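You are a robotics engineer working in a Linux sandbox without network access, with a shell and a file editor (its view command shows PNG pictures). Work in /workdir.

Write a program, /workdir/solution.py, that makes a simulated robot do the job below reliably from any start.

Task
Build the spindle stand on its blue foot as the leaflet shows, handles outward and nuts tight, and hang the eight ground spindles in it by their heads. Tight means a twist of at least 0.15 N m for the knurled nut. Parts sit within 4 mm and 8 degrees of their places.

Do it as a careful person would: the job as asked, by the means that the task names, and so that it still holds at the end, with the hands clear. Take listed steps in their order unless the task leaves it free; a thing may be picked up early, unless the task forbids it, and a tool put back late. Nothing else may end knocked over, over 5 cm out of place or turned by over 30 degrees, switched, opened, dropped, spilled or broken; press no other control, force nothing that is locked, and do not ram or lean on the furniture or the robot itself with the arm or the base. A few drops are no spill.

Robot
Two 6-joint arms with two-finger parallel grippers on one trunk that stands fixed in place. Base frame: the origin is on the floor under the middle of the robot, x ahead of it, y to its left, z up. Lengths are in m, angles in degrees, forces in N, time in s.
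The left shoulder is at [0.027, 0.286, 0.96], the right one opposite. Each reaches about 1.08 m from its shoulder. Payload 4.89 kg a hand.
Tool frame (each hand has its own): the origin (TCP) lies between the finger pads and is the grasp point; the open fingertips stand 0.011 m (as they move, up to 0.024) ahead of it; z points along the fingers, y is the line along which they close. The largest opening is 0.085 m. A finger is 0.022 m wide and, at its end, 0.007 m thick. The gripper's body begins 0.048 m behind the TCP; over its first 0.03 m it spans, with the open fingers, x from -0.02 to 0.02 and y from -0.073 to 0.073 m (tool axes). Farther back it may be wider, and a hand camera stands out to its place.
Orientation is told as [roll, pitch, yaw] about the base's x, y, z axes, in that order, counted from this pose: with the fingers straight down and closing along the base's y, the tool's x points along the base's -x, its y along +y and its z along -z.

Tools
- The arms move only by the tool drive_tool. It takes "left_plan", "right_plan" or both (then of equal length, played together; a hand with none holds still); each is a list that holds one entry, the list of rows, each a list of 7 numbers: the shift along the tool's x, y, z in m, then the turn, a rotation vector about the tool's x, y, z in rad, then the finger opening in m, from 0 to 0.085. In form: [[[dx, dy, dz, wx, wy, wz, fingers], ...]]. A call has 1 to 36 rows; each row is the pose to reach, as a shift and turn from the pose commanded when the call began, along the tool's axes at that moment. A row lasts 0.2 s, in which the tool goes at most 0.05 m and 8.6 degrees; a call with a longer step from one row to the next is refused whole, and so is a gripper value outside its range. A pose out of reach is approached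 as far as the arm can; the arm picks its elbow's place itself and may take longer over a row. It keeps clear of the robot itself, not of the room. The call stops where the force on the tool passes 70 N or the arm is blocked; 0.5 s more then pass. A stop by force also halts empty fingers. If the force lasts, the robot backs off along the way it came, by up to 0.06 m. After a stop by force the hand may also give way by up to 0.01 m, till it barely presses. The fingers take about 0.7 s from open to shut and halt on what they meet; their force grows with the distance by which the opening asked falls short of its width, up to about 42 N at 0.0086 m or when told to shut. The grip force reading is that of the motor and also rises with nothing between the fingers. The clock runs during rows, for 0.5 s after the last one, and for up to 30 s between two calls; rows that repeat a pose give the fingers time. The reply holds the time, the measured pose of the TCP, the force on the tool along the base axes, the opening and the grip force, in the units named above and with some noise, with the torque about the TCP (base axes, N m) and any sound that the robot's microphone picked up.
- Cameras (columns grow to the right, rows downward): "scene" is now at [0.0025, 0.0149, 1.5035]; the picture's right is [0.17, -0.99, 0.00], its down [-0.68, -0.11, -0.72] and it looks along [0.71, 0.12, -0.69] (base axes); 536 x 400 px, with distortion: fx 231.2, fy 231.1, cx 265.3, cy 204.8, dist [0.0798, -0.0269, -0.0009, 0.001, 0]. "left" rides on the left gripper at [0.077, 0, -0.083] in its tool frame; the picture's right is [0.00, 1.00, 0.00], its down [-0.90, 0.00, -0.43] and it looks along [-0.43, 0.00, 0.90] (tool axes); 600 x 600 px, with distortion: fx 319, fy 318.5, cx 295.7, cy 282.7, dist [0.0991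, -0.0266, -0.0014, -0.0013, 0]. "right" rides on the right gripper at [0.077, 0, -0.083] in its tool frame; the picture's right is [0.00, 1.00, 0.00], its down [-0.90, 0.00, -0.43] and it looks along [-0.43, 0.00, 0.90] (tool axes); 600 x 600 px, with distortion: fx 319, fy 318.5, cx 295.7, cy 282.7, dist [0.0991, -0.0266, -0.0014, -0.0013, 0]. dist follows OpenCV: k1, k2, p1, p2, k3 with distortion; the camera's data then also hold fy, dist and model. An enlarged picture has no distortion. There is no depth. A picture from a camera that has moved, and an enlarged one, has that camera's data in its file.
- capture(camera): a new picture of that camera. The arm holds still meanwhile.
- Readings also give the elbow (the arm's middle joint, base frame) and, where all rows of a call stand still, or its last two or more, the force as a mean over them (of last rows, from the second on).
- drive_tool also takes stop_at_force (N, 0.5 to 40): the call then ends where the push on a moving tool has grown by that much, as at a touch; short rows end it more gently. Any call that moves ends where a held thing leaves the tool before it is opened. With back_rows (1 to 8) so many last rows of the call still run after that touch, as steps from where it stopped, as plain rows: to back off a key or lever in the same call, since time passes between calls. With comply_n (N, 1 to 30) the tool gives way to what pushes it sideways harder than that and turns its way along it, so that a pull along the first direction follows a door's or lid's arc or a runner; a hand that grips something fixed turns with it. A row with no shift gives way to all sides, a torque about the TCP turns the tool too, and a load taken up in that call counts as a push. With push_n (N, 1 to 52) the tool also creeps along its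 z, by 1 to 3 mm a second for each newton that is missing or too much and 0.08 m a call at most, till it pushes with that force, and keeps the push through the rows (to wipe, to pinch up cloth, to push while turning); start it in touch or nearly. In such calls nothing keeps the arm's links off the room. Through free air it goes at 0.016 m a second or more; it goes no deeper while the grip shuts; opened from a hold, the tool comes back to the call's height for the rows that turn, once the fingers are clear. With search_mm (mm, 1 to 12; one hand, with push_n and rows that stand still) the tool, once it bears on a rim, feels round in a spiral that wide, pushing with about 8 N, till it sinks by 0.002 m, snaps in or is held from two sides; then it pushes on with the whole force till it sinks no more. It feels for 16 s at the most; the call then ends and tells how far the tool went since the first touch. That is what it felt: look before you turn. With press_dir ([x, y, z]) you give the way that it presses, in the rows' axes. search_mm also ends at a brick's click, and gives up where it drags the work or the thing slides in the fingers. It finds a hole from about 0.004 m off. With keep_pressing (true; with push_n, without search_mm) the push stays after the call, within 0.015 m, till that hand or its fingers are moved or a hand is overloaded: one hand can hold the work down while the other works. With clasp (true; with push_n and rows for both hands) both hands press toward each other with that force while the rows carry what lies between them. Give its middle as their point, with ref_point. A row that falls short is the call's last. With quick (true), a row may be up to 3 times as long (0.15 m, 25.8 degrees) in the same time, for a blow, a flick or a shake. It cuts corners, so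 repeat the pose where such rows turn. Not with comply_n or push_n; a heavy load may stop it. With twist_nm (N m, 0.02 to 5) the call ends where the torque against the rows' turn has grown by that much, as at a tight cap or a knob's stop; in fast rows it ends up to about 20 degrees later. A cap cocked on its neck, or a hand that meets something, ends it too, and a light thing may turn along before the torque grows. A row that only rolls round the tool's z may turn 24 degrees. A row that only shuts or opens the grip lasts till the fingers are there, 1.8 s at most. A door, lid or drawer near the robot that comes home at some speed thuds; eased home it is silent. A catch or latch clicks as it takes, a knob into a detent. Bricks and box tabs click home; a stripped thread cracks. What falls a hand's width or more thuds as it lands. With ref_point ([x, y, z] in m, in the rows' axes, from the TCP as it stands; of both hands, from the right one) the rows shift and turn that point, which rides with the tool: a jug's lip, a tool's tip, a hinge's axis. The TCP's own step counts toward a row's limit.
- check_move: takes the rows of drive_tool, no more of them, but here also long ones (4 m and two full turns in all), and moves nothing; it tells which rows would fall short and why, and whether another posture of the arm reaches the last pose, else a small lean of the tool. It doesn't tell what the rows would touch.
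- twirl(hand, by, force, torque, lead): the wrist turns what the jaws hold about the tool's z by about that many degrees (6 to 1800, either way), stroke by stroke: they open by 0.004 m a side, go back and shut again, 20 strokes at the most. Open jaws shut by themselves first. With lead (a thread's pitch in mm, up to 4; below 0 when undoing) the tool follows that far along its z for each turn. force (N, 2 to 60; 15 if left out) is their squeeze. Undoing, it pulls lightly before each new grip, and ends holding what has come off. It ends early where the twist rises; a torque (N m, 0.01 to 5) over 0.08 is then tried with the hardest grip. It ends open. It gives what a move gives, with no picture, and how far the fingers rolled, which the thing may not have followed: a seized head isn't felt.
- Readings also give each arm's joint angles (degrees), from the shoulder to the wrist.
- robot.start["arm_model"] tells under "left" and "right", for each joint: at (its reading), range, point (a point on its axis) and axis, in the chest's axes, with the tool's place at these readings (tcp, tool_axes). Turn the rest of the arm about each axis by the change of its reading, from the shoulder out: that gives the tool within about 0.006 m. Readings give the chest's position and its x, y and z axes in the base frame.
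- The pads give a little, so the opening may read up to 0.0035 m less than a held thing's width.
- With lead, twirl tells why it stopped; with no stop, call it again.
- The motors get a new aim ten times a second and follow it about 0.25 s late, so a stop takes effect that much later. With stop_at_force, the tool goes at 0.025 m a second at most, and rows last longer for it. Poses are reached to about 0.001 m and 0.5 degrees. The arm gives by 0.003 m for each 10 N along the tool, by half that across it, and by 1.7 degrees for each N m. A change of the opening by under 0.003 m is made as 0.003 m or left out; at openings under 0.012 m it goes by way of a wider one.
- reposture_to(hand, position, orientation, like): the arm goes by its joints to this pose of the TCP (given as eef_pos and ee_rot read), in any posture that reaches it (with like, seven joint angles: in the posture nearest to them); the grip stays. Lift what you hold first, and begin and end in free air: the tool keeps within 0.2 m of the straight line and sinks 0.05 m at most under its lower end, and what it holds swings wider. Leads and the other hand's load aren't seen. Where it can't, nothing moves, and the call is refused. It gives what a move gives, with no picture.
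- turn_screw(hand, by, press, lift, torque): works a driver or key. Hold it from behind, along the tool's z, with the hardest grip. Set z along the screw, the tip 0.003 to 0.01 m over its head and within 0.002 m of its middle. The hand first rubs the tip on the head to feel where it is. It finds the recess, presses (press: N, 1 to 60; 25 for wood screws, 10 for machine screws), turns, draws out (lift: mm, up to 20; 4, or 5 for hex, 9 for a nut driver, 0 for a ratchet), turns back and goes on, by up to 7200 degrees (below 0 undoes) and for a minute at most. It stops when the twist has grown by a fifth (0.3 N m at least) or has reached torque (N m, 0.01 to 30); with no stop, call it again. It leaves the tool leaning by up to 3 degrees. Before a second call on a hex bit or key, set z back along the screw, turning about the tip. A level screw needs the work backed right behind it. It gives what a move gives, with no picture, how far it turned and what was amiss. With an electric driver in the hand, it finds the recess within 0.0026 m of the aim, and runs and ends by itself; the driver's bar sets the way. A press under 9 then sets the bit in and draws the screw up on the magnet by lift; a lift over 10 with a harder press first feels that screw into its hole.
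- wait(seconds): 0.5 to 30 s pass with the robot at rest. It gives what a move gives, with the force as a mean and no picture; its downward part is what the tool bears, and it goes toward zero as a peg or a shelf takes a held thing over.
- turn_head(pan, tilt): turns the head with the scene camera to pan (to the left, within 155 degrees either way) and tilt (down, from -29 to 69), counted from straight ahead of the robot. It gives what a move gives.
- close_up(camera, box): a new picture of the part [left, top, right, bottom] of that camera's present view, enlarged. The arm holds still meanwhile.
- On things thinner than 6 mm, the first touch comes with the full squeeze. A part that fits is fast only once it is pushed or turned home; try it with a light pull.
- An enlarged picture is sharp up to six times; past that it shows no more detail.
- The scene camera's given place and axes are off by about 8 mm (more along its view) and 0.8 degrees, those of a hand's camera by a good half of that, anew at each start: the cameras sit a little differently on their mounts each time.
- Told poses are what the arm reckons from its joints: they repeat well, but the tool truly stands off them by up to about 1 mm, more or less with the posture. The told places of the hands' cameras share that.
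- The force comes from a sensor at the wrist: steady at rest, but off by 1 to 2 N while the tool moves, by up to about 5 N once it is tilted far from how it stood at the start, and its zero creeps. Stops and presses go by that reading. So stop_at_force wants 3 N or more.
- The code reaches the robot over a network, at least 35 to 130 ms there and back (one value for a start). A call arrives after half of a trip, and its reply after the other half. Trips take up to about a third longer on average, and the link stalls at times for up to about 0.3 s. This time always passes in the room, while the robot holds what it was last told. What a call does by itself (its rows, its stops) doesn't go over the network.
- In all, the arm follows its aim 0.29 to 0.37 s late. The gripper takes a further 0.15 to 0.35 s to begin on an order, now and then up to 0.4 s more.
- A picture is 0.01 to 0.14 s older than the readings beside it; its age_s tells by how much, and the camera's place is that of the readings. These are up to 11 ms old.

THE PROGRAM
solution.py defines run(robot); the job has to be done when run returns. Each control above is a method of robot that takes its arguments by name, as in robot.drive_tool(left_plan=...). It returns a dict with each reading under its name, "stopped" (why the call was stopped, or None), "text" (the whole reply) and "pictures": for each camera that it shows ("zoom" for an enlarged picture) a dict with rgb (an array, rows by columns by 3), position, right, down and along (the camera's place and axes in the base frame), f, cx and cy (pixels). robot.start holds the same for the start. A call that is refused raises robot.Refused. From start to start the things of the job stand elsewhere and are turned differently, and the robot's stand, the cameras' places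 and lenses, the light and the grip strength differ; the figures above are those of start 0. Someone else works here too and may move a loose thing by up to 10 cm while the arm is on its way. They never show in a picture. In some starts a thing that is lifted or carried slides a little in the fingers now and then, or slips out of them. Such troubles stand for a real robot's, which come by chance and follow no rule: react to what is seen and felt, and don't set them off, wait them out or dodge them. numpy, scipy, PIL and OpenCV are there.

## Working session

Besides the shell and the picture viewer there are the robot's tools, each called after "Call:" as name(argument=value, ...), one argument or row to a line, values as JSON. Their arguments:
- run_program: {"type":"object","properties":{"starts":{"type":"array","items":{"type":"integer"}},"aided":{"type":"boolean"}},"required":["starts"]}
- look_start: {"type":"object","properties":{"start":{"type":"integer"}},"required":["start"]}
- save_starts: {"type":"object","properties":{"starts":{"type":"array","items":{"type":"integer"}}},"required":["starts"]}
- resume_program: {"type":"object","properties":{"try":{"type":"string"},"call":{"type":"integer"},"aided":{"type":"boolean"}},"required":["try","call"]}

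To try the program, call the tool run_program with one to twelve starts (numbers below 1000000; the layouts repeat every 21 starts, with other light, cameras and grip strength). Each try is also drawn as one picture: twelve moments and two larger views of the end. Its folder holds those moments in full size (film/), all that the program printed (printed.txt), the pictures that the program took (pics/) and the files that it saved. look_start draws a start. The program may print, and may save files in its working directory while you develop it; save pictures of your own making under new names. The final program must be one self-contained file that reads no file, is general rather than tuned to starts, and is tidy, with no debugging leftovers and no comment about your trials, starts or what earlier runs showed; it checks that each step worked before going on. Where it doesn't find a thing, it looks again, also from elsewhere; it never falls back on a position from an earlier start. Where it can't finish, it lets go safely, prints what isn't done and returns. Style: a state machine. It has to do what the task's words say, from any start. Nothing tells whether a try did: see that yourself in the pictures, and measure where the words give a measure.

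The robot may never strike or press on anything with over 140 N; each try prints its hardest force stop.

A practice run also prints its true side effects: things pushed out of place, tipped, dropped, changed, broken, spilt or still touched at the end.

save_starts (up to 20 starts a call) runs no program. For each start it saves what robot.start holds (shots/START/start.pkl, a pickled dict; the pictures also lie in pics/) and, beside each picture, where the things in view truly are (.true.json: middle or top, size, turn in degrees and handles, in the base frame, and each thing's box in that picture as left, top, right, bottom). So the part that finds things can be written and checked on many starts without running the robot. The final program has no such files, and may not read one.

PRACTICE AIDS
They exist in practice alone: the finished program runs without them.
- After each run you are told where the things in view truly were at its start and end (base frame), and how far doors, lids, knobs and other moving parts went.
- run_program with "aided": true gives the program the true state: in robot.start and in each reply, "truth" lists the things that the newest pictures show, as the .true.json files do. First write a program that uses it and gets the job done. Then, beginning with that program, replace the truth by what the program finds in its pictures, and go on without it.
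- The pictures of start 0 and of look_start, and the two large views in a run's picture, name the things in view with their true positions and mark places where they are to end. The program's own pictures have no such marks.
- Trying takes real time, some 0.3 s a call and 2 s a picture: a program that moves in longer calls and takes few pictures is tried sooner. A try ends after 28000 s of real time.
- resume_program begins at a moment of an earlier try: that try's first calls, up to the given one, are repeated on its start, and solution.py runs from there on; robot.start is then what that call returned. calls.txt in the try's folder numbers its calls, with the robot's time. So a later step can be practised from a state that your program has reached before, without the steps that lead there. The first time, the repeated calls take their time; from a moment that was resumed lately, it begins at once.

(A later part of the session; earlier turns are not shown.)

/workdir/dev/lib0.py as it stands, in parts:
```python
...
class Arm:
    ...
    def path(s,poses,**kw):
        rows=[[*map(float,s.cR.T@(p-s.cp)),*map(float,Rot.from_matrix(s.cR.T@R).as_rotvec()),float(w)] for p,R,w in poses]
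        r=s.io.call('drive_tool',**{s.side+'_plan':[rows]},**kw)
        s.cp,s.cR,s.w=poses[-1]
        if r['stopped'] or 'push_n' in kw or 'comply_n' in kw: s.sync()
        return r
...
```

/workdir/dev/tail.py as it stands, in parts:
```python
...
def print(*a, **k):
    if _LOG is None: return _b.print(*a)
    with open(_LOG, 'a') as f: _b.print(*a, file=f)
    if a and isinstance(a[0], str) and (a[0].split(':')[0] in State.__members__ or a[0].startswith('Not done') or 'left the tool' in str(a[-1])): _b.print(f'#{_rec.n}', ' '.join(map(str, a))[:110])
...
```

View /workdir/pics/m.png

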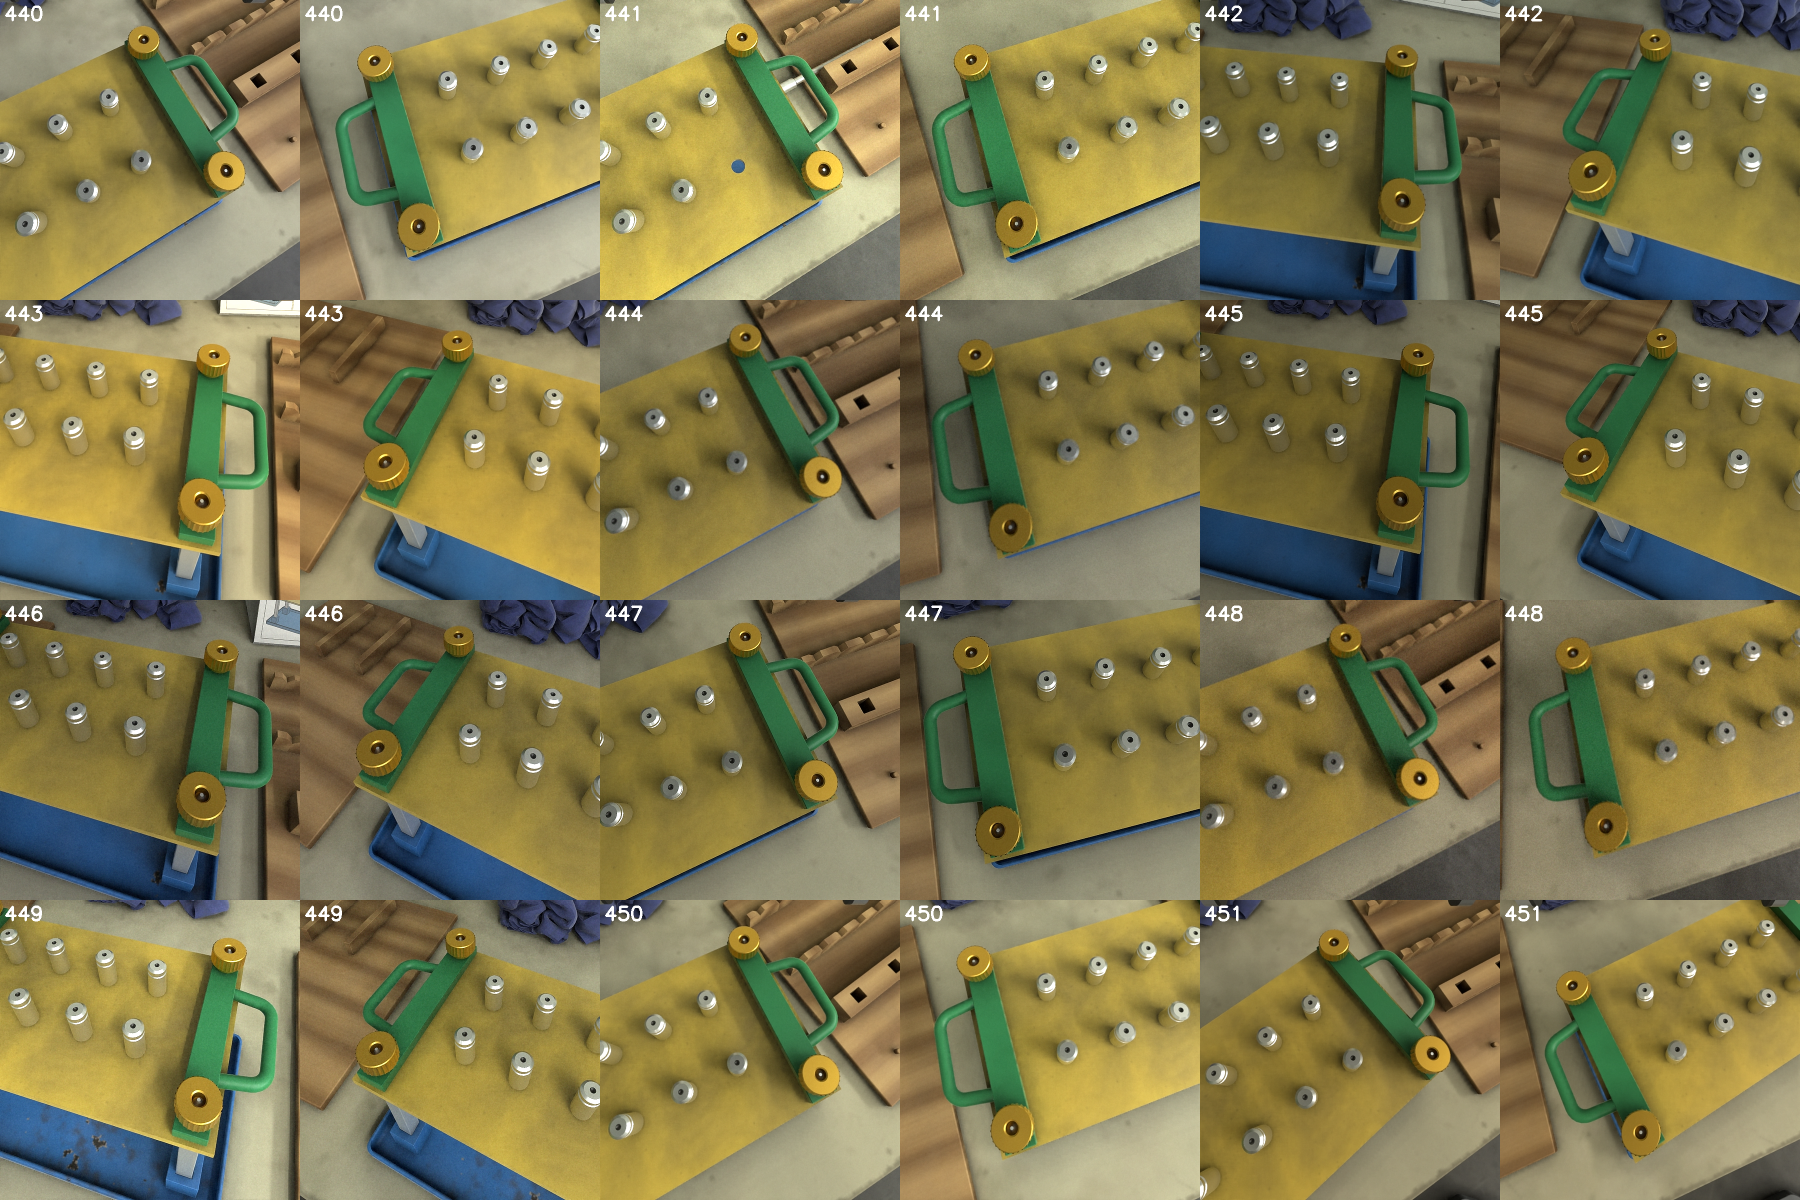

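View /workdir/runs/059_start441/film.png

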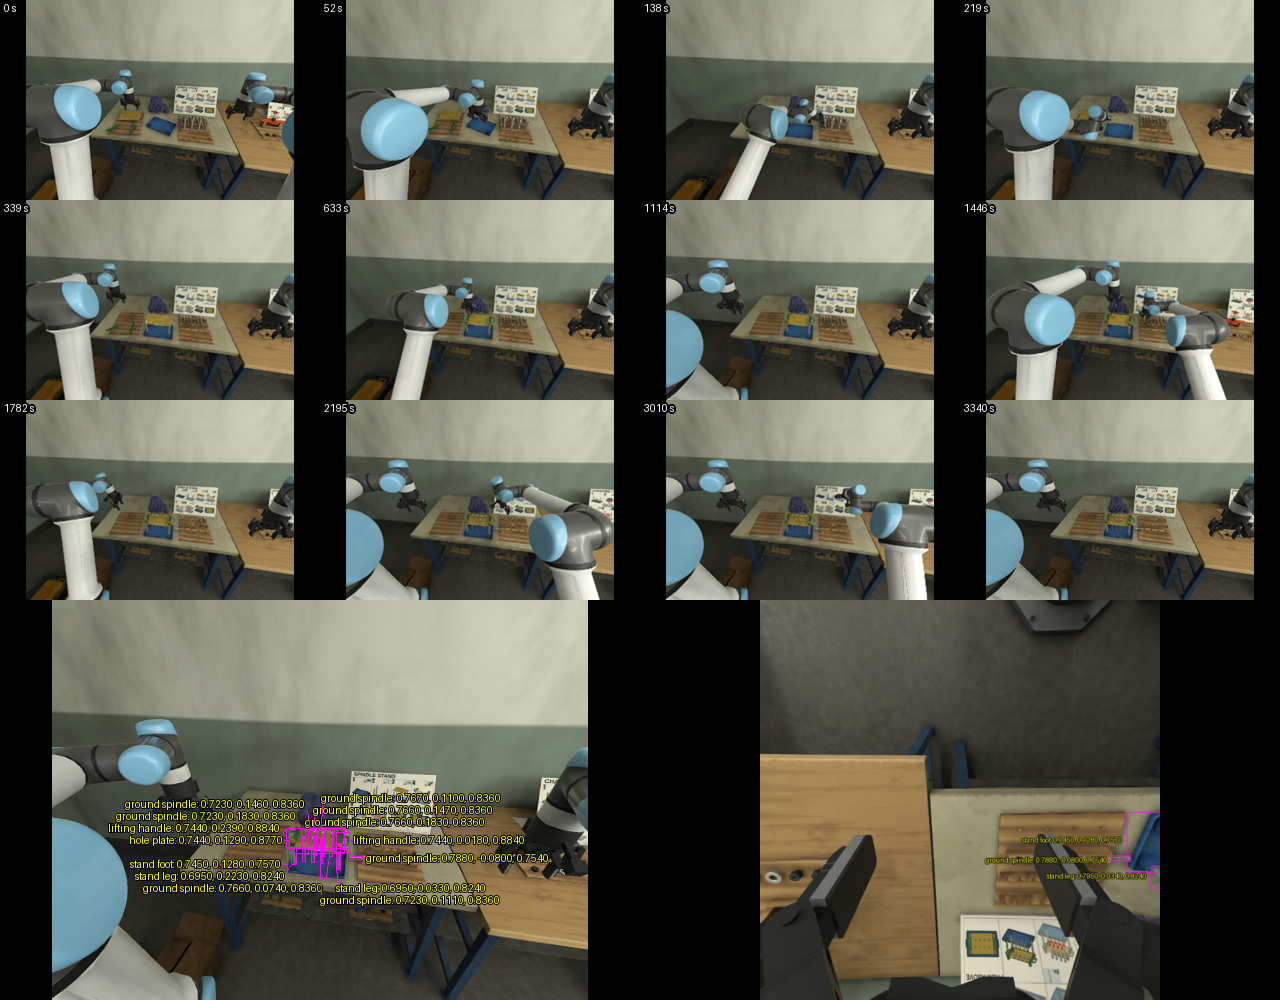

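```bash
cd /workdir && cat src/57_rods.py
```

```text
# ---------------------------------------------------------------- legs and spindles that lie about


class Rod:
    """A kind of long steel part, made of pieces (length, width); its frame lies at its lower end, z along it."""

    def __init__(self, name, pieces, width, spins):
        self.name, self.width, self.spins = name, width, spins
        self.length = sum(length for length, _ in pieces)
        marks, start = [], 0.0
        for length, breadth in pieces:
            for z, side in product(np.arange(start + 0.003, start + length - 0.002, 0.005), (-1, 1)):
                marks += [(z, side * (breadth / 2 - 0.002), 1), (z, side * (breadth / 2 + 0.002), -1)]
            start += length
        for inside, side in product((0.002, 0.004), (-0.001, 0.001)):
            marks += [(z, side, weight) for z, weight in ((inside, 1), (-inside, -1), (start - inside, 1), (start + inside, -1))]
        self.marks = np.array(marks)

    def middle(self, pose):
        return pose(self.length / 2 * Z)

    def reversed(self, pose):
        return pose @ Pose(self.length * Z, about(X, 180))

    def outline(self, pose):
        return pose(box_corners(0.008, 0.008, -0.002, self.length + 0.002))


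LEG = Rod("leg", [(LEG_BAR, 0.014), (LEG_LENGTH - LEG_BAR, 0.005)], LEG_SIDE, range(0, 360, 90))
SPINDLE = Rod("spindle", [(SHANK, SHANK_WIDTH), (SPINDLE_LENGTH - SHANK, HEAD_WIDTH)], SHANK_WIDTH, range(0, 360, 15))
ROD_CLEARANCE = 0.009


def steel_map(view, known):
    """The picture as a map of how much each point looks like steel, without the known parts."""
    view = copy(view)
    red, blue, _ = tints(view.smooth(0.8))
    steel = np.clip((blue + 0.19) / 0.06, 0, 1) * (blue < 0.25) * (np.abs(red) < 0.17)
    steel = cv2.morphologyEx(steel, cv2.MORPH_OPEN, np.ones((3, 3))) - cv2.morphologyEx(steel, cv2.MORPH_OPEN, np.ones((41, 41)))
    view.image = cv2.GaussianBlur(steel, (0, 0), 0.8)
    for corners in known:
        view.hide(corners)
    return view


def silhouette(maps, marks, starts, ends):
    """How well rods that run from these starts toward these ends fit the steel in the best three maps, up to 1."""
    along, scores = unit(ends - starts)[:, None], []
    for view in maps:
        across = unit(np.cross(along, starts[:, None] - view.pose.p))
        pixels = view.project(starts[:, None] + along * marks[:, :1] + across * marks[:, 1:2])
        scores.append(np.where(view.shows(pixels), sample(view.image, pixels), 0.3) @ marks[:, 2])
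    return 2 * np.sort(scores, axis=0)[-3:].mean(0) / len(marks)


def rod_along(maps, rod, view, streak, top):
    """The two ends of the rod that one map shows as a streak and that fits all maps best; and its score."""
    heights = top + np.arange(0.003, 0.165, 0.004)[:, None]
    rays = streak([[-0.04, 0, 0], [0.04, 0, 0]]) - view.pose.p
    first, second = (view.pose.p + ray * (heights - view.pose.p[2]) / ray[2] for ray in rays)
    a, b = np.repeat(first, len(second), 0), np.tile(second, (len(first), 1))
    middles, along = (a + b) / 2, unit(b - a)
    plain = rod.marks[(rod.marks[:, 0] > 0.01) & (rod.marks[:, 0] < 0.07)]
    line = silhouette(maps, plain, middles - 0.04 * along, middles).argmax()
    middles = middles[line] + np.arange(-0.07, 0.07, 0.003)[:, None] * along[line]
    fits, chance = [], np.random.default_rng(0)
    for way in (along[line], -along[line]):
        trials = middles[:, None] + np.outer([-0.5, 0.5], way) * rod.length
        for spread in (0.004, 0.003, 0.003, 0.002, 0.0015, 0.001, 0.0007, 0.0005):
            scores = silhouette(maps, rod.marks, trials[:, 0], trials[:, 1])
            ends = trials[np.argsort(-scores)[:6]].mean(0)
            trials = ends + spread * chance.normal(size=(200, 2, 3))
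        fits.append((ends, scores.max()))
    return max(fits, key=lambda fit: fit[1])


def rods_in(maps, rod, centre, half, top):
    """The poses of the rods that the maps show round a place, each with its score; the best first."""
    fits, found = [], []
    for view, height in product(maps, (0.018, 0.11)):
        plan = Plan(at_height(centre, top + height), half, 0.002)
        steel, seen = plan.colours(view)
        votes = (2 * steel - 1) * seen
        for _ in range(2):
            streak, score = plan.match(votes, [(0.0, 0.0, 0.04, rod.width / 2)], range(0, 180, 4), 0.006)
            votes[(np.abs(streak.inverse()(plan.points))[..., :2] < [0.1, rod.width]).all(-1)] = 0
            if score > 0.25:
                fits.append(rod_along(maps, rod, view, streak, top))
    for (start, end), score in sorted(fits, key=lambda fit: -fit[1]):
        along, middle = unit(end - start), (start + end) / 2
        aside = unit(np.cross(Z if abs(along[2]) < 0.8 else X, along))
        if norm(level(middle - centre)) < 1.2 * half and all(norm(middle - rod.middle(pose)) > 0.04 for pose, _ in found):
            found.append((Pose(start, np.column_stack([np.cross(aside, along), aside, along])), score))
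    note(rod.name + "s", [(rod.middle(pose), pose.R[:, 2], round(score, 2)) for pose, score in found[:3]])
    return found


def steel_maps(bench, arm, target, distance):
    """Maps of the steel round a place, from all sides, without the parts that are where they belong."""
    legs = bench.standing_legs + [bench.stand @ leg_place(k) for k in bench.legs_in]
    spindles = [bench.rack @ SPINDLE_SLOTS[k] for k in bench.racked_spindles]
    spindles += [bench.stand @ spindle_place(k) for k in bench.spindles_in]
    leaflet = (bench.rack @ Pose([0.34, -0.04, 0]))(box_corners(0.08, 0.26, -0.01, 0.12))
    known = [*map(LEG.outline, legs), *map(SPINDLE.outline, spindles), leaflet]
    return [steel_map(view, known) for view in bench.views(bench.call_up(arm), target, distance, FROM_ALL_ROUND)]


def resting_rods(bench, arm, rod, target, distance, half):
    """The rods that an arm's camera finds round a place, as far as they rest on something; each with its score."""
    found = rods_in(steel_maps(bench, arm, target, distance), rod, target, half, arm.top)
    return [(pose, score) for pose, score in found if pose(rod_points(rod.length))[:, 2].min() > arm.top - 0.012
            and distances(pose(rod_points(rod.length)), bench.all_things(arm)).min() < 0.025]


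def find_rod(bench, rod):
    """Search the bench for a leg or a spindle that lies about, and measure it from near by; or None."""
    places = [(bench.left, bench.stand([0, 0.04, -FOOT_HEIGHT])), (bench.right, bench.rack([0.04, 0.04, 0]))]
    places = places[::1 if rod is LEG else -1]
    places += [(bench.left, bench.stand([-0.26, 0.04, -FOOT_HEIGHT])), (bench.right, bench.rack([0.04, -0.2, 0]))]
    for arm, target in places:
        for rough, score in resting_rods(bench, arm, rod, target, 0.33, 0.24)[:2]:
            if score > 0.3:
                near = rod.middle(rough)
                eye = bench.arms_for(near)[0]
                for pose, score in resting_rods(bench, eye, rod, near, 0.22, 0.07)[:1]:
                    if score > 0.42:
                        return pose.shifted((bench.top - eye.top) * Z)
    return None


def rod_hold(station, lean, bite, roll, width):
    """The hand's pose on an upright rod: leaning from straight down, its fingertips `bite` past the axis."""
    axes = tool_axes(0, lean, roll)
    return Pose(station * Z + (bite - fingertip_lead(width)) * axes[:, 2], axes)


def rod_grasps(bench, arm, rod, pose, ways):
    """The grasps on a loose rod for which there is room, the plainest first, each with its hold and width."""
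    grasps, pose = [], pose.shifted((arm.top - bench.top) * Z)
    for (station, lean, bite, roll), spin in product(ways, rod.spins):
        width = HEAD_WIDTH if rod is SPINDLE and station > SHANK else rod.width
        hold = rod_hold(station, lean, bite, roll, width)
        grasp = pose @ Pose(np.zeros(3), about(Z, spin)) @ hold
        if grasp.R[2, 2] < -0.3 and not arm.failed_at(grasp):
            grasps.append((grasp, hold, width, 12 * abs(station - 0.07) - 60 * bite + 2 * grasp.R[2, 2] + abs(grasp.R[2, 1])))
    things, roomy = among_nuts(bench, arm), []
    for grasp, hold, width, cost in grasps:
        gap = room([grasp.shifted(-back * grasp.R[:, 2]) for back in (0, 0.017, 0.035)], width + ROD_CLEARANCE, things).min()
        if gap > 0.0003:
            roomy.append((cost + 0.3 * cramp(gap), grasp, hold, width))
    for _, grasp, hold, width in sorted(roomy, key=lambda choice: choice[0]):
        if bench.allows(arm, grasp, grasp.shifted(-0.035 * grasp.R[:, 2]), grasp.shifted(0.07 * Z)):
            yield grasp, hold, width


def resting_pose(bench, arm, rod, held):
    """The hand's pose for laying a rod down: a leg in the foot's tray, a spindle in a free slot."""
    if rod is LEG:
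        middles = [bench.stand @ Pose(-0.024 * Z, about(Z, turn)) for turn in (0, 180)]
        beds = [middle @ Pose(-0.075 * X, about(Y, 90)) for middle in middles]
    else:
        beds = [bench.rack @ slot for k, slot in reversed(list(enumerate(SPINDLE_SLOTS))) if k not in bench.racked_spindles]
        beds += [rod.reversed(bed) for bed in beds]
    hold = held.inverse()
    hold = Pose(np.zeros(3), about(Z, -heading(hold.R[:, 2] - 0.1 * hold.R[:, 0]))) @ hold
    for raised, bed, over in product((0, 15, 30, 45), beds, (0.002, 0.012)):
        place = (bed @ Pose(np.zeros(3), about(Y, -raised)) @ hold).shifted(over * Z)
        if room([place], 0.024, bench.all_things(arm))[0] > 0.0003 and bench.allows(arm, place, place.shifted(0.05 * Z)):
            return place.shifted(-over * Z)
    raise Setback(f"there is no place to lay the {rod.name} down")


def take_rod(bench, arm, rod, grasp, hold, width):
    """Take a loose rod, down to what it lies on; returns its pose in the hand."""
    bench.go(bench.call_up(arm), grasp.shifted(-0.035 * grasp.R[:, 2]), width + ROD_CLEARANCE)
    take(arm, grasp.shifted(0.002 * grasp.R[:, 2]), 0.035, width, slack=0.005)
    held = Pose((arm.pose.inverse()(grasp.p) @ Z) * Z) @ hold.inverse()
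    arm.load = held(rod_points(rod.length))
    lift(arm, 0.05 * Z, rod.name)
    return held


def ways_into_the_open(bench, things, pose):
    """The best straight runs of points along which one end of a lying rod gets clear of things, each with a cost."""
    walls, choices = [(box, half) for box, half in things if box.p[2] + half[2] > pose(0.07 * Z)[2]], []
    lengths = (0.015, 0.025, 0.04, 0.055, 0.07, 0.11)
    for station, angle, length in product((0.005, 0.015, 0.118, 0.133), range(0, 360, 15), lengths):
        spots = pose(station * Z) + np.outer(np.arange(0, length + 0.001, 0.005), about(Z, angle) @ X)
        trail = spots[-1] + np.outer(np.arange(0, 0.125, 0.005), unit(pose((0.14 - station) * Z) - spots[-1]))
        gaps = distances(spots, walls)
        to_edge = min(spots[0, 0], pose(0.07 * Z)[0] - 0.04) - (bench.rack.p[0] - 0.125)
        on_bench = spots[0, 0] - spots[-1, 0] < max(to_edge, 0)
        if on_bench and gaps.min() > min(gaps[0] - 0.001, 0.008) and gaps[-1] > gaps[0] + 0.005:
            jams = distances(trail, walls).min() < 0.001
            choices.append((0.05 * length - min(gaps[-1], 0.035) + 0.02 * jams, spots))
    return sorted(choices, key=lambda choice: choice[0])[:80]


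def plan_drag(bench, arm, rod, pose):
    """The poses in which the shut fingertips draw a lying rod into the open, leaning where they lack room."""
    things, along = among_nuts(bench, arm), unit(level(pose.R[:, 2]))
    tips, ways = box_corners(0.011, 0.007, fingertip_lead(0), fingertip_lead(0)), ways_into_the_open(bench, things, pose)
    plans = [(cost + 1e-4 * abs(lengthwise) + 2e-4 * abs(sideways), spots, lengthwise, sideways)
             for (cost, spots), lengthwise, sideways in product(ways, (0, 20, -20, 35, -35, 50, -50), (0, 25, -25))]
    plans.sort(key=lambda plan: plan[0])
    for margin, (_, spots, lengthwise, sideways), head in product((0.003, 0.001), plans, (0, 180, 90, 270)):
        toward = about(along, sideways) @ -Z
        axes = about(along, sideways) @ about(np.cross(along, Z), lengthwise) @ tool_axes(heading(along) + head)
        ahead = tips @ axes.T @ toward
        edge = axes @ tips[ahead > ahead.max() - 0.001].mean(0)
        way = [Pose(spot - rod.width / 2 * toward - edge, axes) for spot in spots]
        if (not arm.failed_at(way[0]) and all(room(poses, 0, things).min() > margin for poses in (way[:1], way))
                and bench.allows(arm, way[0], way[-1])):
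            return way
    raise Setback("there is no way to get at the part")


def drag_rod(bench, rod, pose):
    """Press on a rod that lies too close to something to be gripped, and draw it into the open."""
    arm = bench.call_up(bench.arms_for(rod.middle(pose))[0])
    way = plan_drag(bench, arm, rod, pose.shifted((arm.top - bench.top) * Z))
    note("drag", arm.side, way[0].p, way[-1].p)
    arm.failed_grasps.append(way[0])
    bench.go(arm, way[0].shifted(-0.03 * way[0].R[:, 2]), 0.015)
    arm.grip(0)
    way = [pose.shifted(0.005 * Z) for pose in way]
    arm.settle(way[0])
    arm.play(way[:1] * 6 + way, push_n=8, press_dir=arm.in_tool(-Z))
    note("dragged", (arm.pose.p - way[-1].p) * 1e3, arm.force)
    arm.shift(-0.04 * way[0].R[:, 2], step=0.01)
    arm.grip(0.015)


def move_rod(bench, rod, pose):
    """Take a loose rod in any way and lay it where it can be taken in the right way; failing that, drag it clear."""
    stations = (0.07, 0.05, 0.09, 0.03, 0.012, 0.11 if rod is LEG else 0.126)
    ways = list(product(stations, range(60, 121, 10), (0.0, 0.003, 0.008), (0, 180)))
    for arm in bench.arms_for(rod.middle(pose)):
        for grasp, hold, width in islice(rod_grasps(bench, arm, rod, pose, ways), 30):
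            try:
                place = resting_pose(bench, arm, rod, hold.inverse())
            except Setback:
                continue
            if abs((place @ hold.inverse()).R[2, 2]) < 0.3:
                note("move rod", arm.side, hold.p, grasp.R[:, 2], place.p, place.R[:, 2])
                held = take_rod(bench, arm, rod, grasp, hold, width)
                return set_down(bench, arm, place @ hold.inverse() @ held.inverse())
    if abs(pose.R[2, 2]) > 0.3:
        raise Setback(f"there is no way to take hold of the {rod.name}")
    return drag_rod(bench, rod, pose)
```

```bash
cd /workdir && grep -n "left the tool" runs/059_start441/calls.txt | head; sed -n 1,5p runs/059_start441/calls.txt | cut -c1-250; ls runs/059_start441/pics | sed -n '1,6p;430,436p'; cat dev/off.py | head -80
```

```text
1 0.1 s check_move
2 2.1 s drive_tool
3 2.2 s check_move
4 4.3 s drive_tool
5 4.3 s capture
000_left.json
000_left.png
000_right.json
000_right.png
000_scene.json
000_scene.png
1588_right.png
1591_right.json
1591_right.png
1594_right.json
1594_right.png
1597_right.json
1597_right.png
"""offline helpers: exec the sources, load recorded views"""
import glob,sys,time
exec(''.join(open(f).read() for f in sorted(glob.glob('/workdir/src/*.py')))+open('/workdir/dev/tail.py').read())
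_cache={}
def recs(folder):
    if folder not in _cache: _cache[folder]=records(folder)
    return _cache[folder]
def view(folder,n,mount=np.zeros(6),side=None):
    acc={}
    for k,name,kw,r in recs(folder):
        acc.update(r)
        if k==n and r.get('pictures'):
            side=side or kw.get('camera'); r=with_pics(folder,acc)
            pic=r['pictures'].get('zoom') or r['pictures'][side]
            if side=='scene': v=View(pic)
            else:
                tool=Pose(r[side+'_eef_pos'],Rotation.from_euler('xyz',r[side+'_ee_rot'],degrees=True).as_matrix()@FINGERS_DOWN)
                v=View(pic,mount,1.0,tool,r[side+'_width'])
            v.reply=r; return v
def oldview(f,mount=np.zeros(6),side='left'):
    pic,r,_=pickle.load(open(f'/workdir/runs/{f}.pkl','rb'))
    tool=Pose(r[side+'_eef_pos'],Rotation.from_euler('xyz',r[side+'_ee_rot'],degrees=True).as_matrix()@FINGERS_DOWN)
    return View(pic,mount,1.0,tool,r[side+'_width'])
def draw(v,items=(),k=1,mask=False,gain=1.3,label=None):
    im=np.clip(v.image*gain,0,255).astype(np.uint8)
    if mask: im[cv2.morphologyEx(v.clear,cv2.MORPH_GRADIENT,np.ones((2,2),np.uint8))>0]=(0,255,255)
    im=cv2.resize(im,None,fx=k,fy=k,interpolation=cv2.INTER_CUBIC)
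    for j,it in enumerate(items):
        P=seen_from(v,it[0],it[1]).placed(it[1]).points if isinstance(it,tuple) else np.reshape(it,(-1,3))
        for u in np.clip(v.project(P),-1e3,1e4): cv2.circle(im,(int(round(((u[0]+.5)*k-.5)*16)),int(round(((u[1]+.5)*k-.5)*16))),16,[(255,0,0),(0,255,0),(255,0,255)][j%3],-1,cv2.LINE_AA,4)
    im=np.ascontiguousarray(im[::-1,::-1])
    if label: cv2.putText(im,str(label),(4,16),0,0.5,(255,255,255),1)
    return im
def show(ims,nc=3,S=None):
    S=S or max(max(i.shape[:2]) for i in ims); a=[]
    for im in ims:
        if im.ndim==2: im=np.dstack([im]*3)
        im=np.clip(im,0,255).astype(np.uint8); k=S/max(im.shape[:2])
        if k!=1: im=cv2.resize(im,None,fx=k,fy=k,interpolation=cv2.INTER_AREA if k<1 else cv2.INTER_CUBIC)
        c=np.zeros((S,S,3),np.uint8); c[:im.shape[0],:im.shape[1]]=im[:S,:S]; a.append(c)
    while len(a)%nc: a.append(np.zeros((S,S,3),np.uint8))
    cv2.imwrite('/workdir/pics/m.png',np.vstack([np.hstack(a[i:i+nc]) for i in range(0,len(a),nc)])[:,:,::-1])
M0=np.r_[np.array([-2.8112,3.3612,-6.7835])/1000,np.radians([0.3903,0.1759,0.4389])]
def crop(v,items,point,half=30,k=6,gain=1.5):
    im=draw(v,items,k=k,gain=gain); u=v.project(point); x,y=(im.shape[1]-u[0]*k,im.shape[0]-u[1]*k)
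    return im[max(0,int(y-half*k)):int(y+half*k),max(0,int(x-half*k)):int(x+half*k)]
def calls(folder,a,b,side='left'):
    for k,name,kw,r in recs(folder):
        if a<=k<=b:
            pl=[len(v[0]) for n,v in kw.items() if n.endswith('_plan')]
            sd=[n[:-5] for n in kw if n.endswith('_plan')]; sd=sd[0] if sd else side
            o={n:v for n,v in kw.items() if not n.endswith('_plan')}
            print(k,name,sd if pl else '',pl or '',o or '',*([r['clock'],r[sd+'_eef_pos'],r[sd+'_ee_rot'],'F',r[sd+'_force'],'w',r[sd+'_width'],r[sd+'_joint angles']] if sd+'_eef_pos' in r else []),extra(r)[:160] if name!='close_up' else '')
def truths(folder,a,b,word=''):
    for k,name,kw,r in recs(folder):
        if a<=k<=b and r.get('truth') and r.get('pictures'):
            print(k,[(t['name'].split()[-1],t['centre'],t['yaw'],t['tilt']) for t in r['truth'] if word in t['name']])
class FakeRobot:
    Refused=Exception
    def __init__(s,folder): s.start=with_pics(folder,recs(folder)[0][3])
def job_at(folder,n):
    b=Bench(FakeRobot(folder)); job=Job(b); load_state(job,folder,n)
    for k,name,kw,r in recs(folder):
        if k<=n and name!='refused': b.link.readings.update({a:v for a,v in r.items() if a!='pictures'})
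    return job
def seen(folder,n):
    """the view of call n with the calibration known then"""
    b=job_at(folder,n).bench; side=[kw['camera'] for k,name,kw,r in recs(folder) if k==n and 'camera' in kw][0]; a=getattr(b,side)
    v=view(folder,n,a.mount); v.image*=a.gains; return v
```

```bash
cd /workdir && python3 - <<'E'
import glob,os,json,cv2,numpy as np
fs=sorted(glob.glob('runs/059_start441/pics/*_right.png'),key=lambda f:int(os.path.basename(f).split('_')[0]))
print([int(os.path.basename(f).split('_')[0]) for f in fs])
print(open(fs[-1][:-3]+'json').read())
E
awk '$1>600 && $1<1000' runs/059_start441/calls.txt | awk '{printf "%s:%s:%s ",$1,$2,substr($4,1,5)}' | fold -w 220 | head -50
```

```text
[0, 12, 69, 73, 77, 81, 85, 89, 245, 248, 252, 255, 260, 321, 375, 424, 480, 554, 557, 591, 595, 630, 633, 666, 669, 704, 707, 738, 741, 756, 770, 775, 778, 781, 784, 787, 790, 793, 795, 854, 857, 860, 863, 866, 868, 871, 873, 877, 891, 894, 924, 927, 957, 962, 965, 968, 971, 974, 977, 980, 983, 1039, 1052, 1057, 1060, 1063, 1066, 1070, 1073, 1076, 1079, 1117, 1120, 1123, 1126, 1129, 1131, 1134, 1136, 1141, 1154, 1159, 1162, 1165, 1168, 1171, 1173, 1176, 1179, 1212, 1225, 1230, 1233, 1236, 1239, 1242, 1244, 1247, 1250, 1286, 1290, 1293, 1296, 1299, 1301, 1304, 1306, 1310, 1323, 1328, 1331, 1334, 1337, 1340, 1343, 1346, 1349, 1411, 1414, 1417, 1420, 1423, 1425, 1428, 1430, 1434, 1447, 1452, 1455, 1458, 1461, 1464, 1468, 1471, 1474, 1493, 1495, 1539, 1542, 1545, 1548, 1551, 1553, 1556, 1559, 1564, 1577, 1582, 1585, 1588, 1591, 1594, 1597, 1600, 1603, 1639, 1642, 1645, 1648, 1651, 1653, 1656, 1658, 1662, 1676, 1681, 1684, 1687, 1690, 1693, 1696, 1699, 1702, 1746, 1749, 1752, 1755, 1758, 1760, 1763, 1765]
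{"position": [0.8497, -0.2836, 0.8774], "right": [-0.1694, 0.9855, -0.0006], "down": [0.4073, 0.0705, 0.9106], "along": [0.8974, 0.154, -0.4133], "f": 319.0, "cx": 295.7, "cy": 282.7, "fy": 318.5, "dist": [0.0991, -0.0266, -0.0014, -0.0013, 0], "model": "radial", "age_s": 0.043}
601:1540.1:drive 602:1541.8:drive 603:1543.2:drive 604:1543.3:close 605:1543.4:check 606:1545.4:drive 607:1545.5:check 608:1549.6:drive 609:1549.6:captu 610:1549.8:check 611:1553.1:drive 612:1553.1:captu 613:1554.4:drive
 614:1556.6:drive 615:1558.1:drive 616:1559.8:drive 617:1560.2:check 618:1564.2:drive 619:1564.3:check 620:1566.8:drive 621:1568.1:drive 622:1568.1:close 623:1569.2:drive 624:1570.3:drive 625:1571.3:drive 626:1573.5:driv
e 627:1575.0:drive 628:1576.3:drive 629:1577.9:drive 630:1578.2:check 631:1582.7:drive 632:1582.8:close 633:1584.5:drive 634:1585.5:drive 635:1586.7:drive 636:1587.8:drive 637:1589.6:drive 638:1595.0:drive 639:1596.2:dri
ve 640:1597.7:drive 641:1597.7:close 642:1597.8:check 643:1599.9:drive 644:1600.0:check 645:1604.0:drive 646:1604.1:captu 647:1604.2:check 648:1607.5:drive 649:1607.5:captu 650:1608.7:drive 651:1609.7:drive 652:1610.8:dr
ive 653:1613.0:drive 654:1614.3:drive 655:1616.0:drive 656:1616.4:check 657:1620.7:drive 658:1620.8:check 659:1623.2:drive 660:1624.5:drive 661:1624.5:close 662:1625.6:drive 663:1627.9:drive 664:1629.3:drive 665:1630.6:d
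rive 666:1632.1:drive 667:1632.5:check 668:1637.4:drive 669:1637.4:close 670:1639.1:drive 671:1641.0:drive 672:1646.3:drive 673:1647.5:drive 674:1649.0:drive 675:1649.0:close 676:1649.1:check 677:1651.2:drive 678:1651.3:
check 679:1655.4:drive 680:1655.4:captu 681:1655.6:check 682:1658.8:drive 683:1658.9:captu 684:1660.2:drive 685:1661.2:drive 686:1663.5:drive 687:1664.7:drive 688:1666.4:drive 689:1666.8:check 690:1670.4:drive 691:1670.5
:check 692:1673.5:drive 693:1674.8:drive 694:1677.2:drive 695:1680.3:drive 696:1680.4:check 697:1683.9:drive 698:1683.9:captu 699:1684.1:check 700:1687.0:drive 701:1687.0:check 702:1690.3:drive 703:1690.4:captu 704:1692.
3:drive 705:1692.3:close 706:1694.2:drive 707:1694.3:close 708:1696.2:drive 709:1696.3:check 710:1700.1:drive 711:1700.2:captu 712:1700.3:check 713:1703.4:drive 714:1703.5:check 715:1707.6:drive 716:1707.6:captu 717:1707
.8:check 718:1711.8:drive 719:1711.8:captu 720:1712.0:check 721:1714.0:drive 722:1714.1:captu 723:1714.2:check 724:1718.5:drive 725:1718.5:captu 726:1723.2:check 727:1727.7:drive 728:1727.7:captu 729:1727.9:check 730:173
1.3:drive 731:1731.4:captu 732:1731.9:check 733:1735.2:drive 734:1735.2:captu 735:1736.7:drive 736:1736.7:captu 737:1737.2:check 738:1742.0:drive 739:1742.1:check 740:1746.0:drive 741:1746.0:captu 742:1746.2:check 743:17
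50.4:drive 744:1750.5:captu 745:1750.6:check 746:1753.5:drive 747:1753.5:captu 748:1753.6:check 749:1757.9:drive 750:1757.9:captu 751:1762.5:check 752:1768.2:drive 753:1768.2:check 754:1770.3:drive 755:1770.3:captu 756:1
770.5:check 757:1774.7:drive 758:1774.8:captu 759:1774.9:check 760:1777.5:drive 761:1777.6:captu 762:1777.7:check 763:1781.8:drive 764:1781.8:captu 765:1786.8:check 766:1793.4:drive 767:1793.5:captu 768:1793.7:check 769:
1798.5:drive 770:1798.6:captu 771:1799.9:drive 772:1799.9:captu 773:1800.0:check 774:1804.5:drive 775:1804.6:captu 776:1806.0:check 777:1811.9:drive 778:1811.9:check 779:1814.2:drive 780:1814.2:captu 781:1814.4:check 782
:1819.5:drive 783:1819.5:captu 784:1819.7:check 785:1822.7:drive 786:1822.8:captu 787:1822.9:check 788:1827.8:drive 789:1827.8:captu 790:1828.8:check 791:1833.5:drive 792:1833.6:check 793:1837.2:drive 794:1837.3:captu 79
5:1837.4:check 796:1841.7:drive 797:1841.7:captu 798:1841.9:check 799:1844.7:drive 800:1844.8:captu 801:1844.9:check 802:1849.0:drive 803:1849.0:captu 804:1854.8:check 805:1859.7:drive 806:1859.8:captu 807:1861.1:drive 8
08:1861.1:captu 809:1861.7:check 810:1865.2:drive 811:1865.2:captu 812:1866.5:drive 813:1866.5:captu 814:1873.2:drive 815:1873.3:check 816:1875.5:drive 817:1875.6:captu 818:1875.8:check 819:1878.6:drive 820:1878.7:check 
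821:1882.0:drive 822:1882.0:captu 823:1884.0:drive 824:1884.1:close 825:1886.0:drive 826:1886.1:close 827:1888.0:drive 828:1888.2:check 829:1892.0:drive 830:1892.0:captu 831:1892.2:check 832:1895.5:drive 833:1895.5:captu
 834:1896.8:drive 835:1899.1:drive 836:1900.4:drive 837:1902.0:drive 838:1902.5:check 839:1906.5:drive 840:1906.6:check 841:1909.1:drive 842:1910.3:drive 843:1910.4:close 844:1912.7:drive 845:1914.0:drive 846:1915.5:driv
e 847:1916.9:drive 848:1917.3:check 849:1922.0:drive 850:1922.0:close 851:1923.8:drive 852:1924.8:drive 853:1925.9:drive 854:1927.0:drive 855:1928.8:drive 856:1934.1:drive 857:1935.3:drive 858:1936.8:drive 859:1936.8:clo
se 860:1938.5:drive 861:1938.7:check 862:1942.7:drive 863:1942.8:captu 864:1942.9:check 865:1946.2:drive 866:1946.2:captu 867:1947.6:drive 868:1949.8:drive 869:1951.1:drive 870:1952.7:drive 871:1953.2:check 872:1957.6:dr
ive 873:1957.7:check 874:1960.2:drive 875:1961.5:drive 876:1961.5:close 877:1962.8:drive 878:1965.1:drive 879:1966.3:drive 880:1967.6:drive 881:1969.0:drive 882:1969.4:check 883:1973.7:drive 884:1973.7:close 885:1975.5:d
rive 886:1976.5:drive 887:1978.4:drive 888:1983.7:drive 889:1984.9:drive 890:1986.4:drive 891:1986.4:close 892:1988.3:drive 893:1988.5:check 894:1992.5:drive 895:1992.6:captu 896:1992.7:check 897:1995.8:drive 898:1995.9:
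check 899:1999.9:drive 900:2000.0:captu 901:2000.1:check 902:2004.2:drive 903:2004.2:captu 904:2004.3:check 905:2006.8:drive 906:2006.8:captu 907:2007.0:check 908:2011.2:drive 909:2011.3:captu 910:2016.3:check 911:2021.0
:drive 912:2021.0:captu 913:2021.2:check 914:2024.4:drive 915:2024.5:captu 916:2025.1:check 917:2028.5:drive 918:2028.6:captu 919:2028.7:check 920:2032.2:drive 921:2032.2:captu 922:2032.7:check 923:2037.3:drive 924:2037.
5:check 925:2041.3:drive 926:2041.4:captu 927:2041.5:check 928:2045.8:drive 929:2045.8:captu 930:2046.0:check 931:2048.8:drive 932:2048.9:captu 933:2049.0:check 934:2053.3:drive 935:2053.3:captu 936:2058.4:check 937:2063
.1:drive 938:2063.1:captu 939:2063.2:check 940:2066.1:drive 941:2066.2:captu 942:2066.9:check 943:2071.6:drive 944:2071.6:captu 945:2071.8:check 946:2076.1:drive 947:2076.1:captu 948:2076.2:check 949:2078.9:drive 950:207
8.9:captu 951:2079.1:check 952:2083.1:drive 953:2083.2:captu 954:2088.5:check 955:2095.2:drive 956:2095.2:captu 957:2095.4:check 958:2100.0:drive 959:2100.1:captu 960:2100.2:check 961:2102.8:drive 962:2102.9:captu 963:21
03.0:check 964:2107.5:drive 965:2107.5:captu 966:2108.7:check 967:2113.3:drive 968:2113.4:captu 969:2114.7:drive 970:2114.7:captu 971:2147.8:drive 972:2147.9:check 973:2151.8:drive 974:2151.9:check 975:2154.7:drive 976:2
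154.8:captu 977:2155.0:check 978:2157.8:drive 979:2157.9:check 980:2161.2:drive 981:2161.2:captu 982:2163.2:drive 983:2163.2:close 984:2165.2:drive 985:2165.2:close 986:2167.2:drive 987:2167.3:check 988:2171.2:drive 989:
2171.2:captu 990:2171.4:check 991:2174.4:drive 992:2174.5:check 993:2178.6:drive 994:2178.6:captu 995:2178.8:check 996:2182.8:drive 997:2182.9:captu 998:2183.0:check 999:2185.5:drive 
```

```bash
cd /workdir && python3 - <<'E'
import cv2,numpy as np
ns=[756,775,778,784,787,790,793,965,974,977,980,983,1060,1070,1073,1076,1079,1162,1171,1173,1176,1179,1333,1346]
import os
ims=[]
for n in ns:
    f=f'runs/059_start441/pics/{n:03d}_right.png'
    if not os.path.exists(f): continue
    im=cv2.imread(f)[::-1,::-1].copy(); im=cv2.resize(im,(330,330),interpolation=cv2.INTER_AREA); cv2.putText(im,str(n),(4,18),0,0.6,(255,255,255),2); ims.append(im)
while len(ims)%6: ims.append(np.zeros_like(ims[0]))
cv2.imwrite('pics/m.png',np.vstack([np.hstack(ims[i:i+6]) for i in range(0,len(ims),6)]))
E
```

```text
(no output)
```

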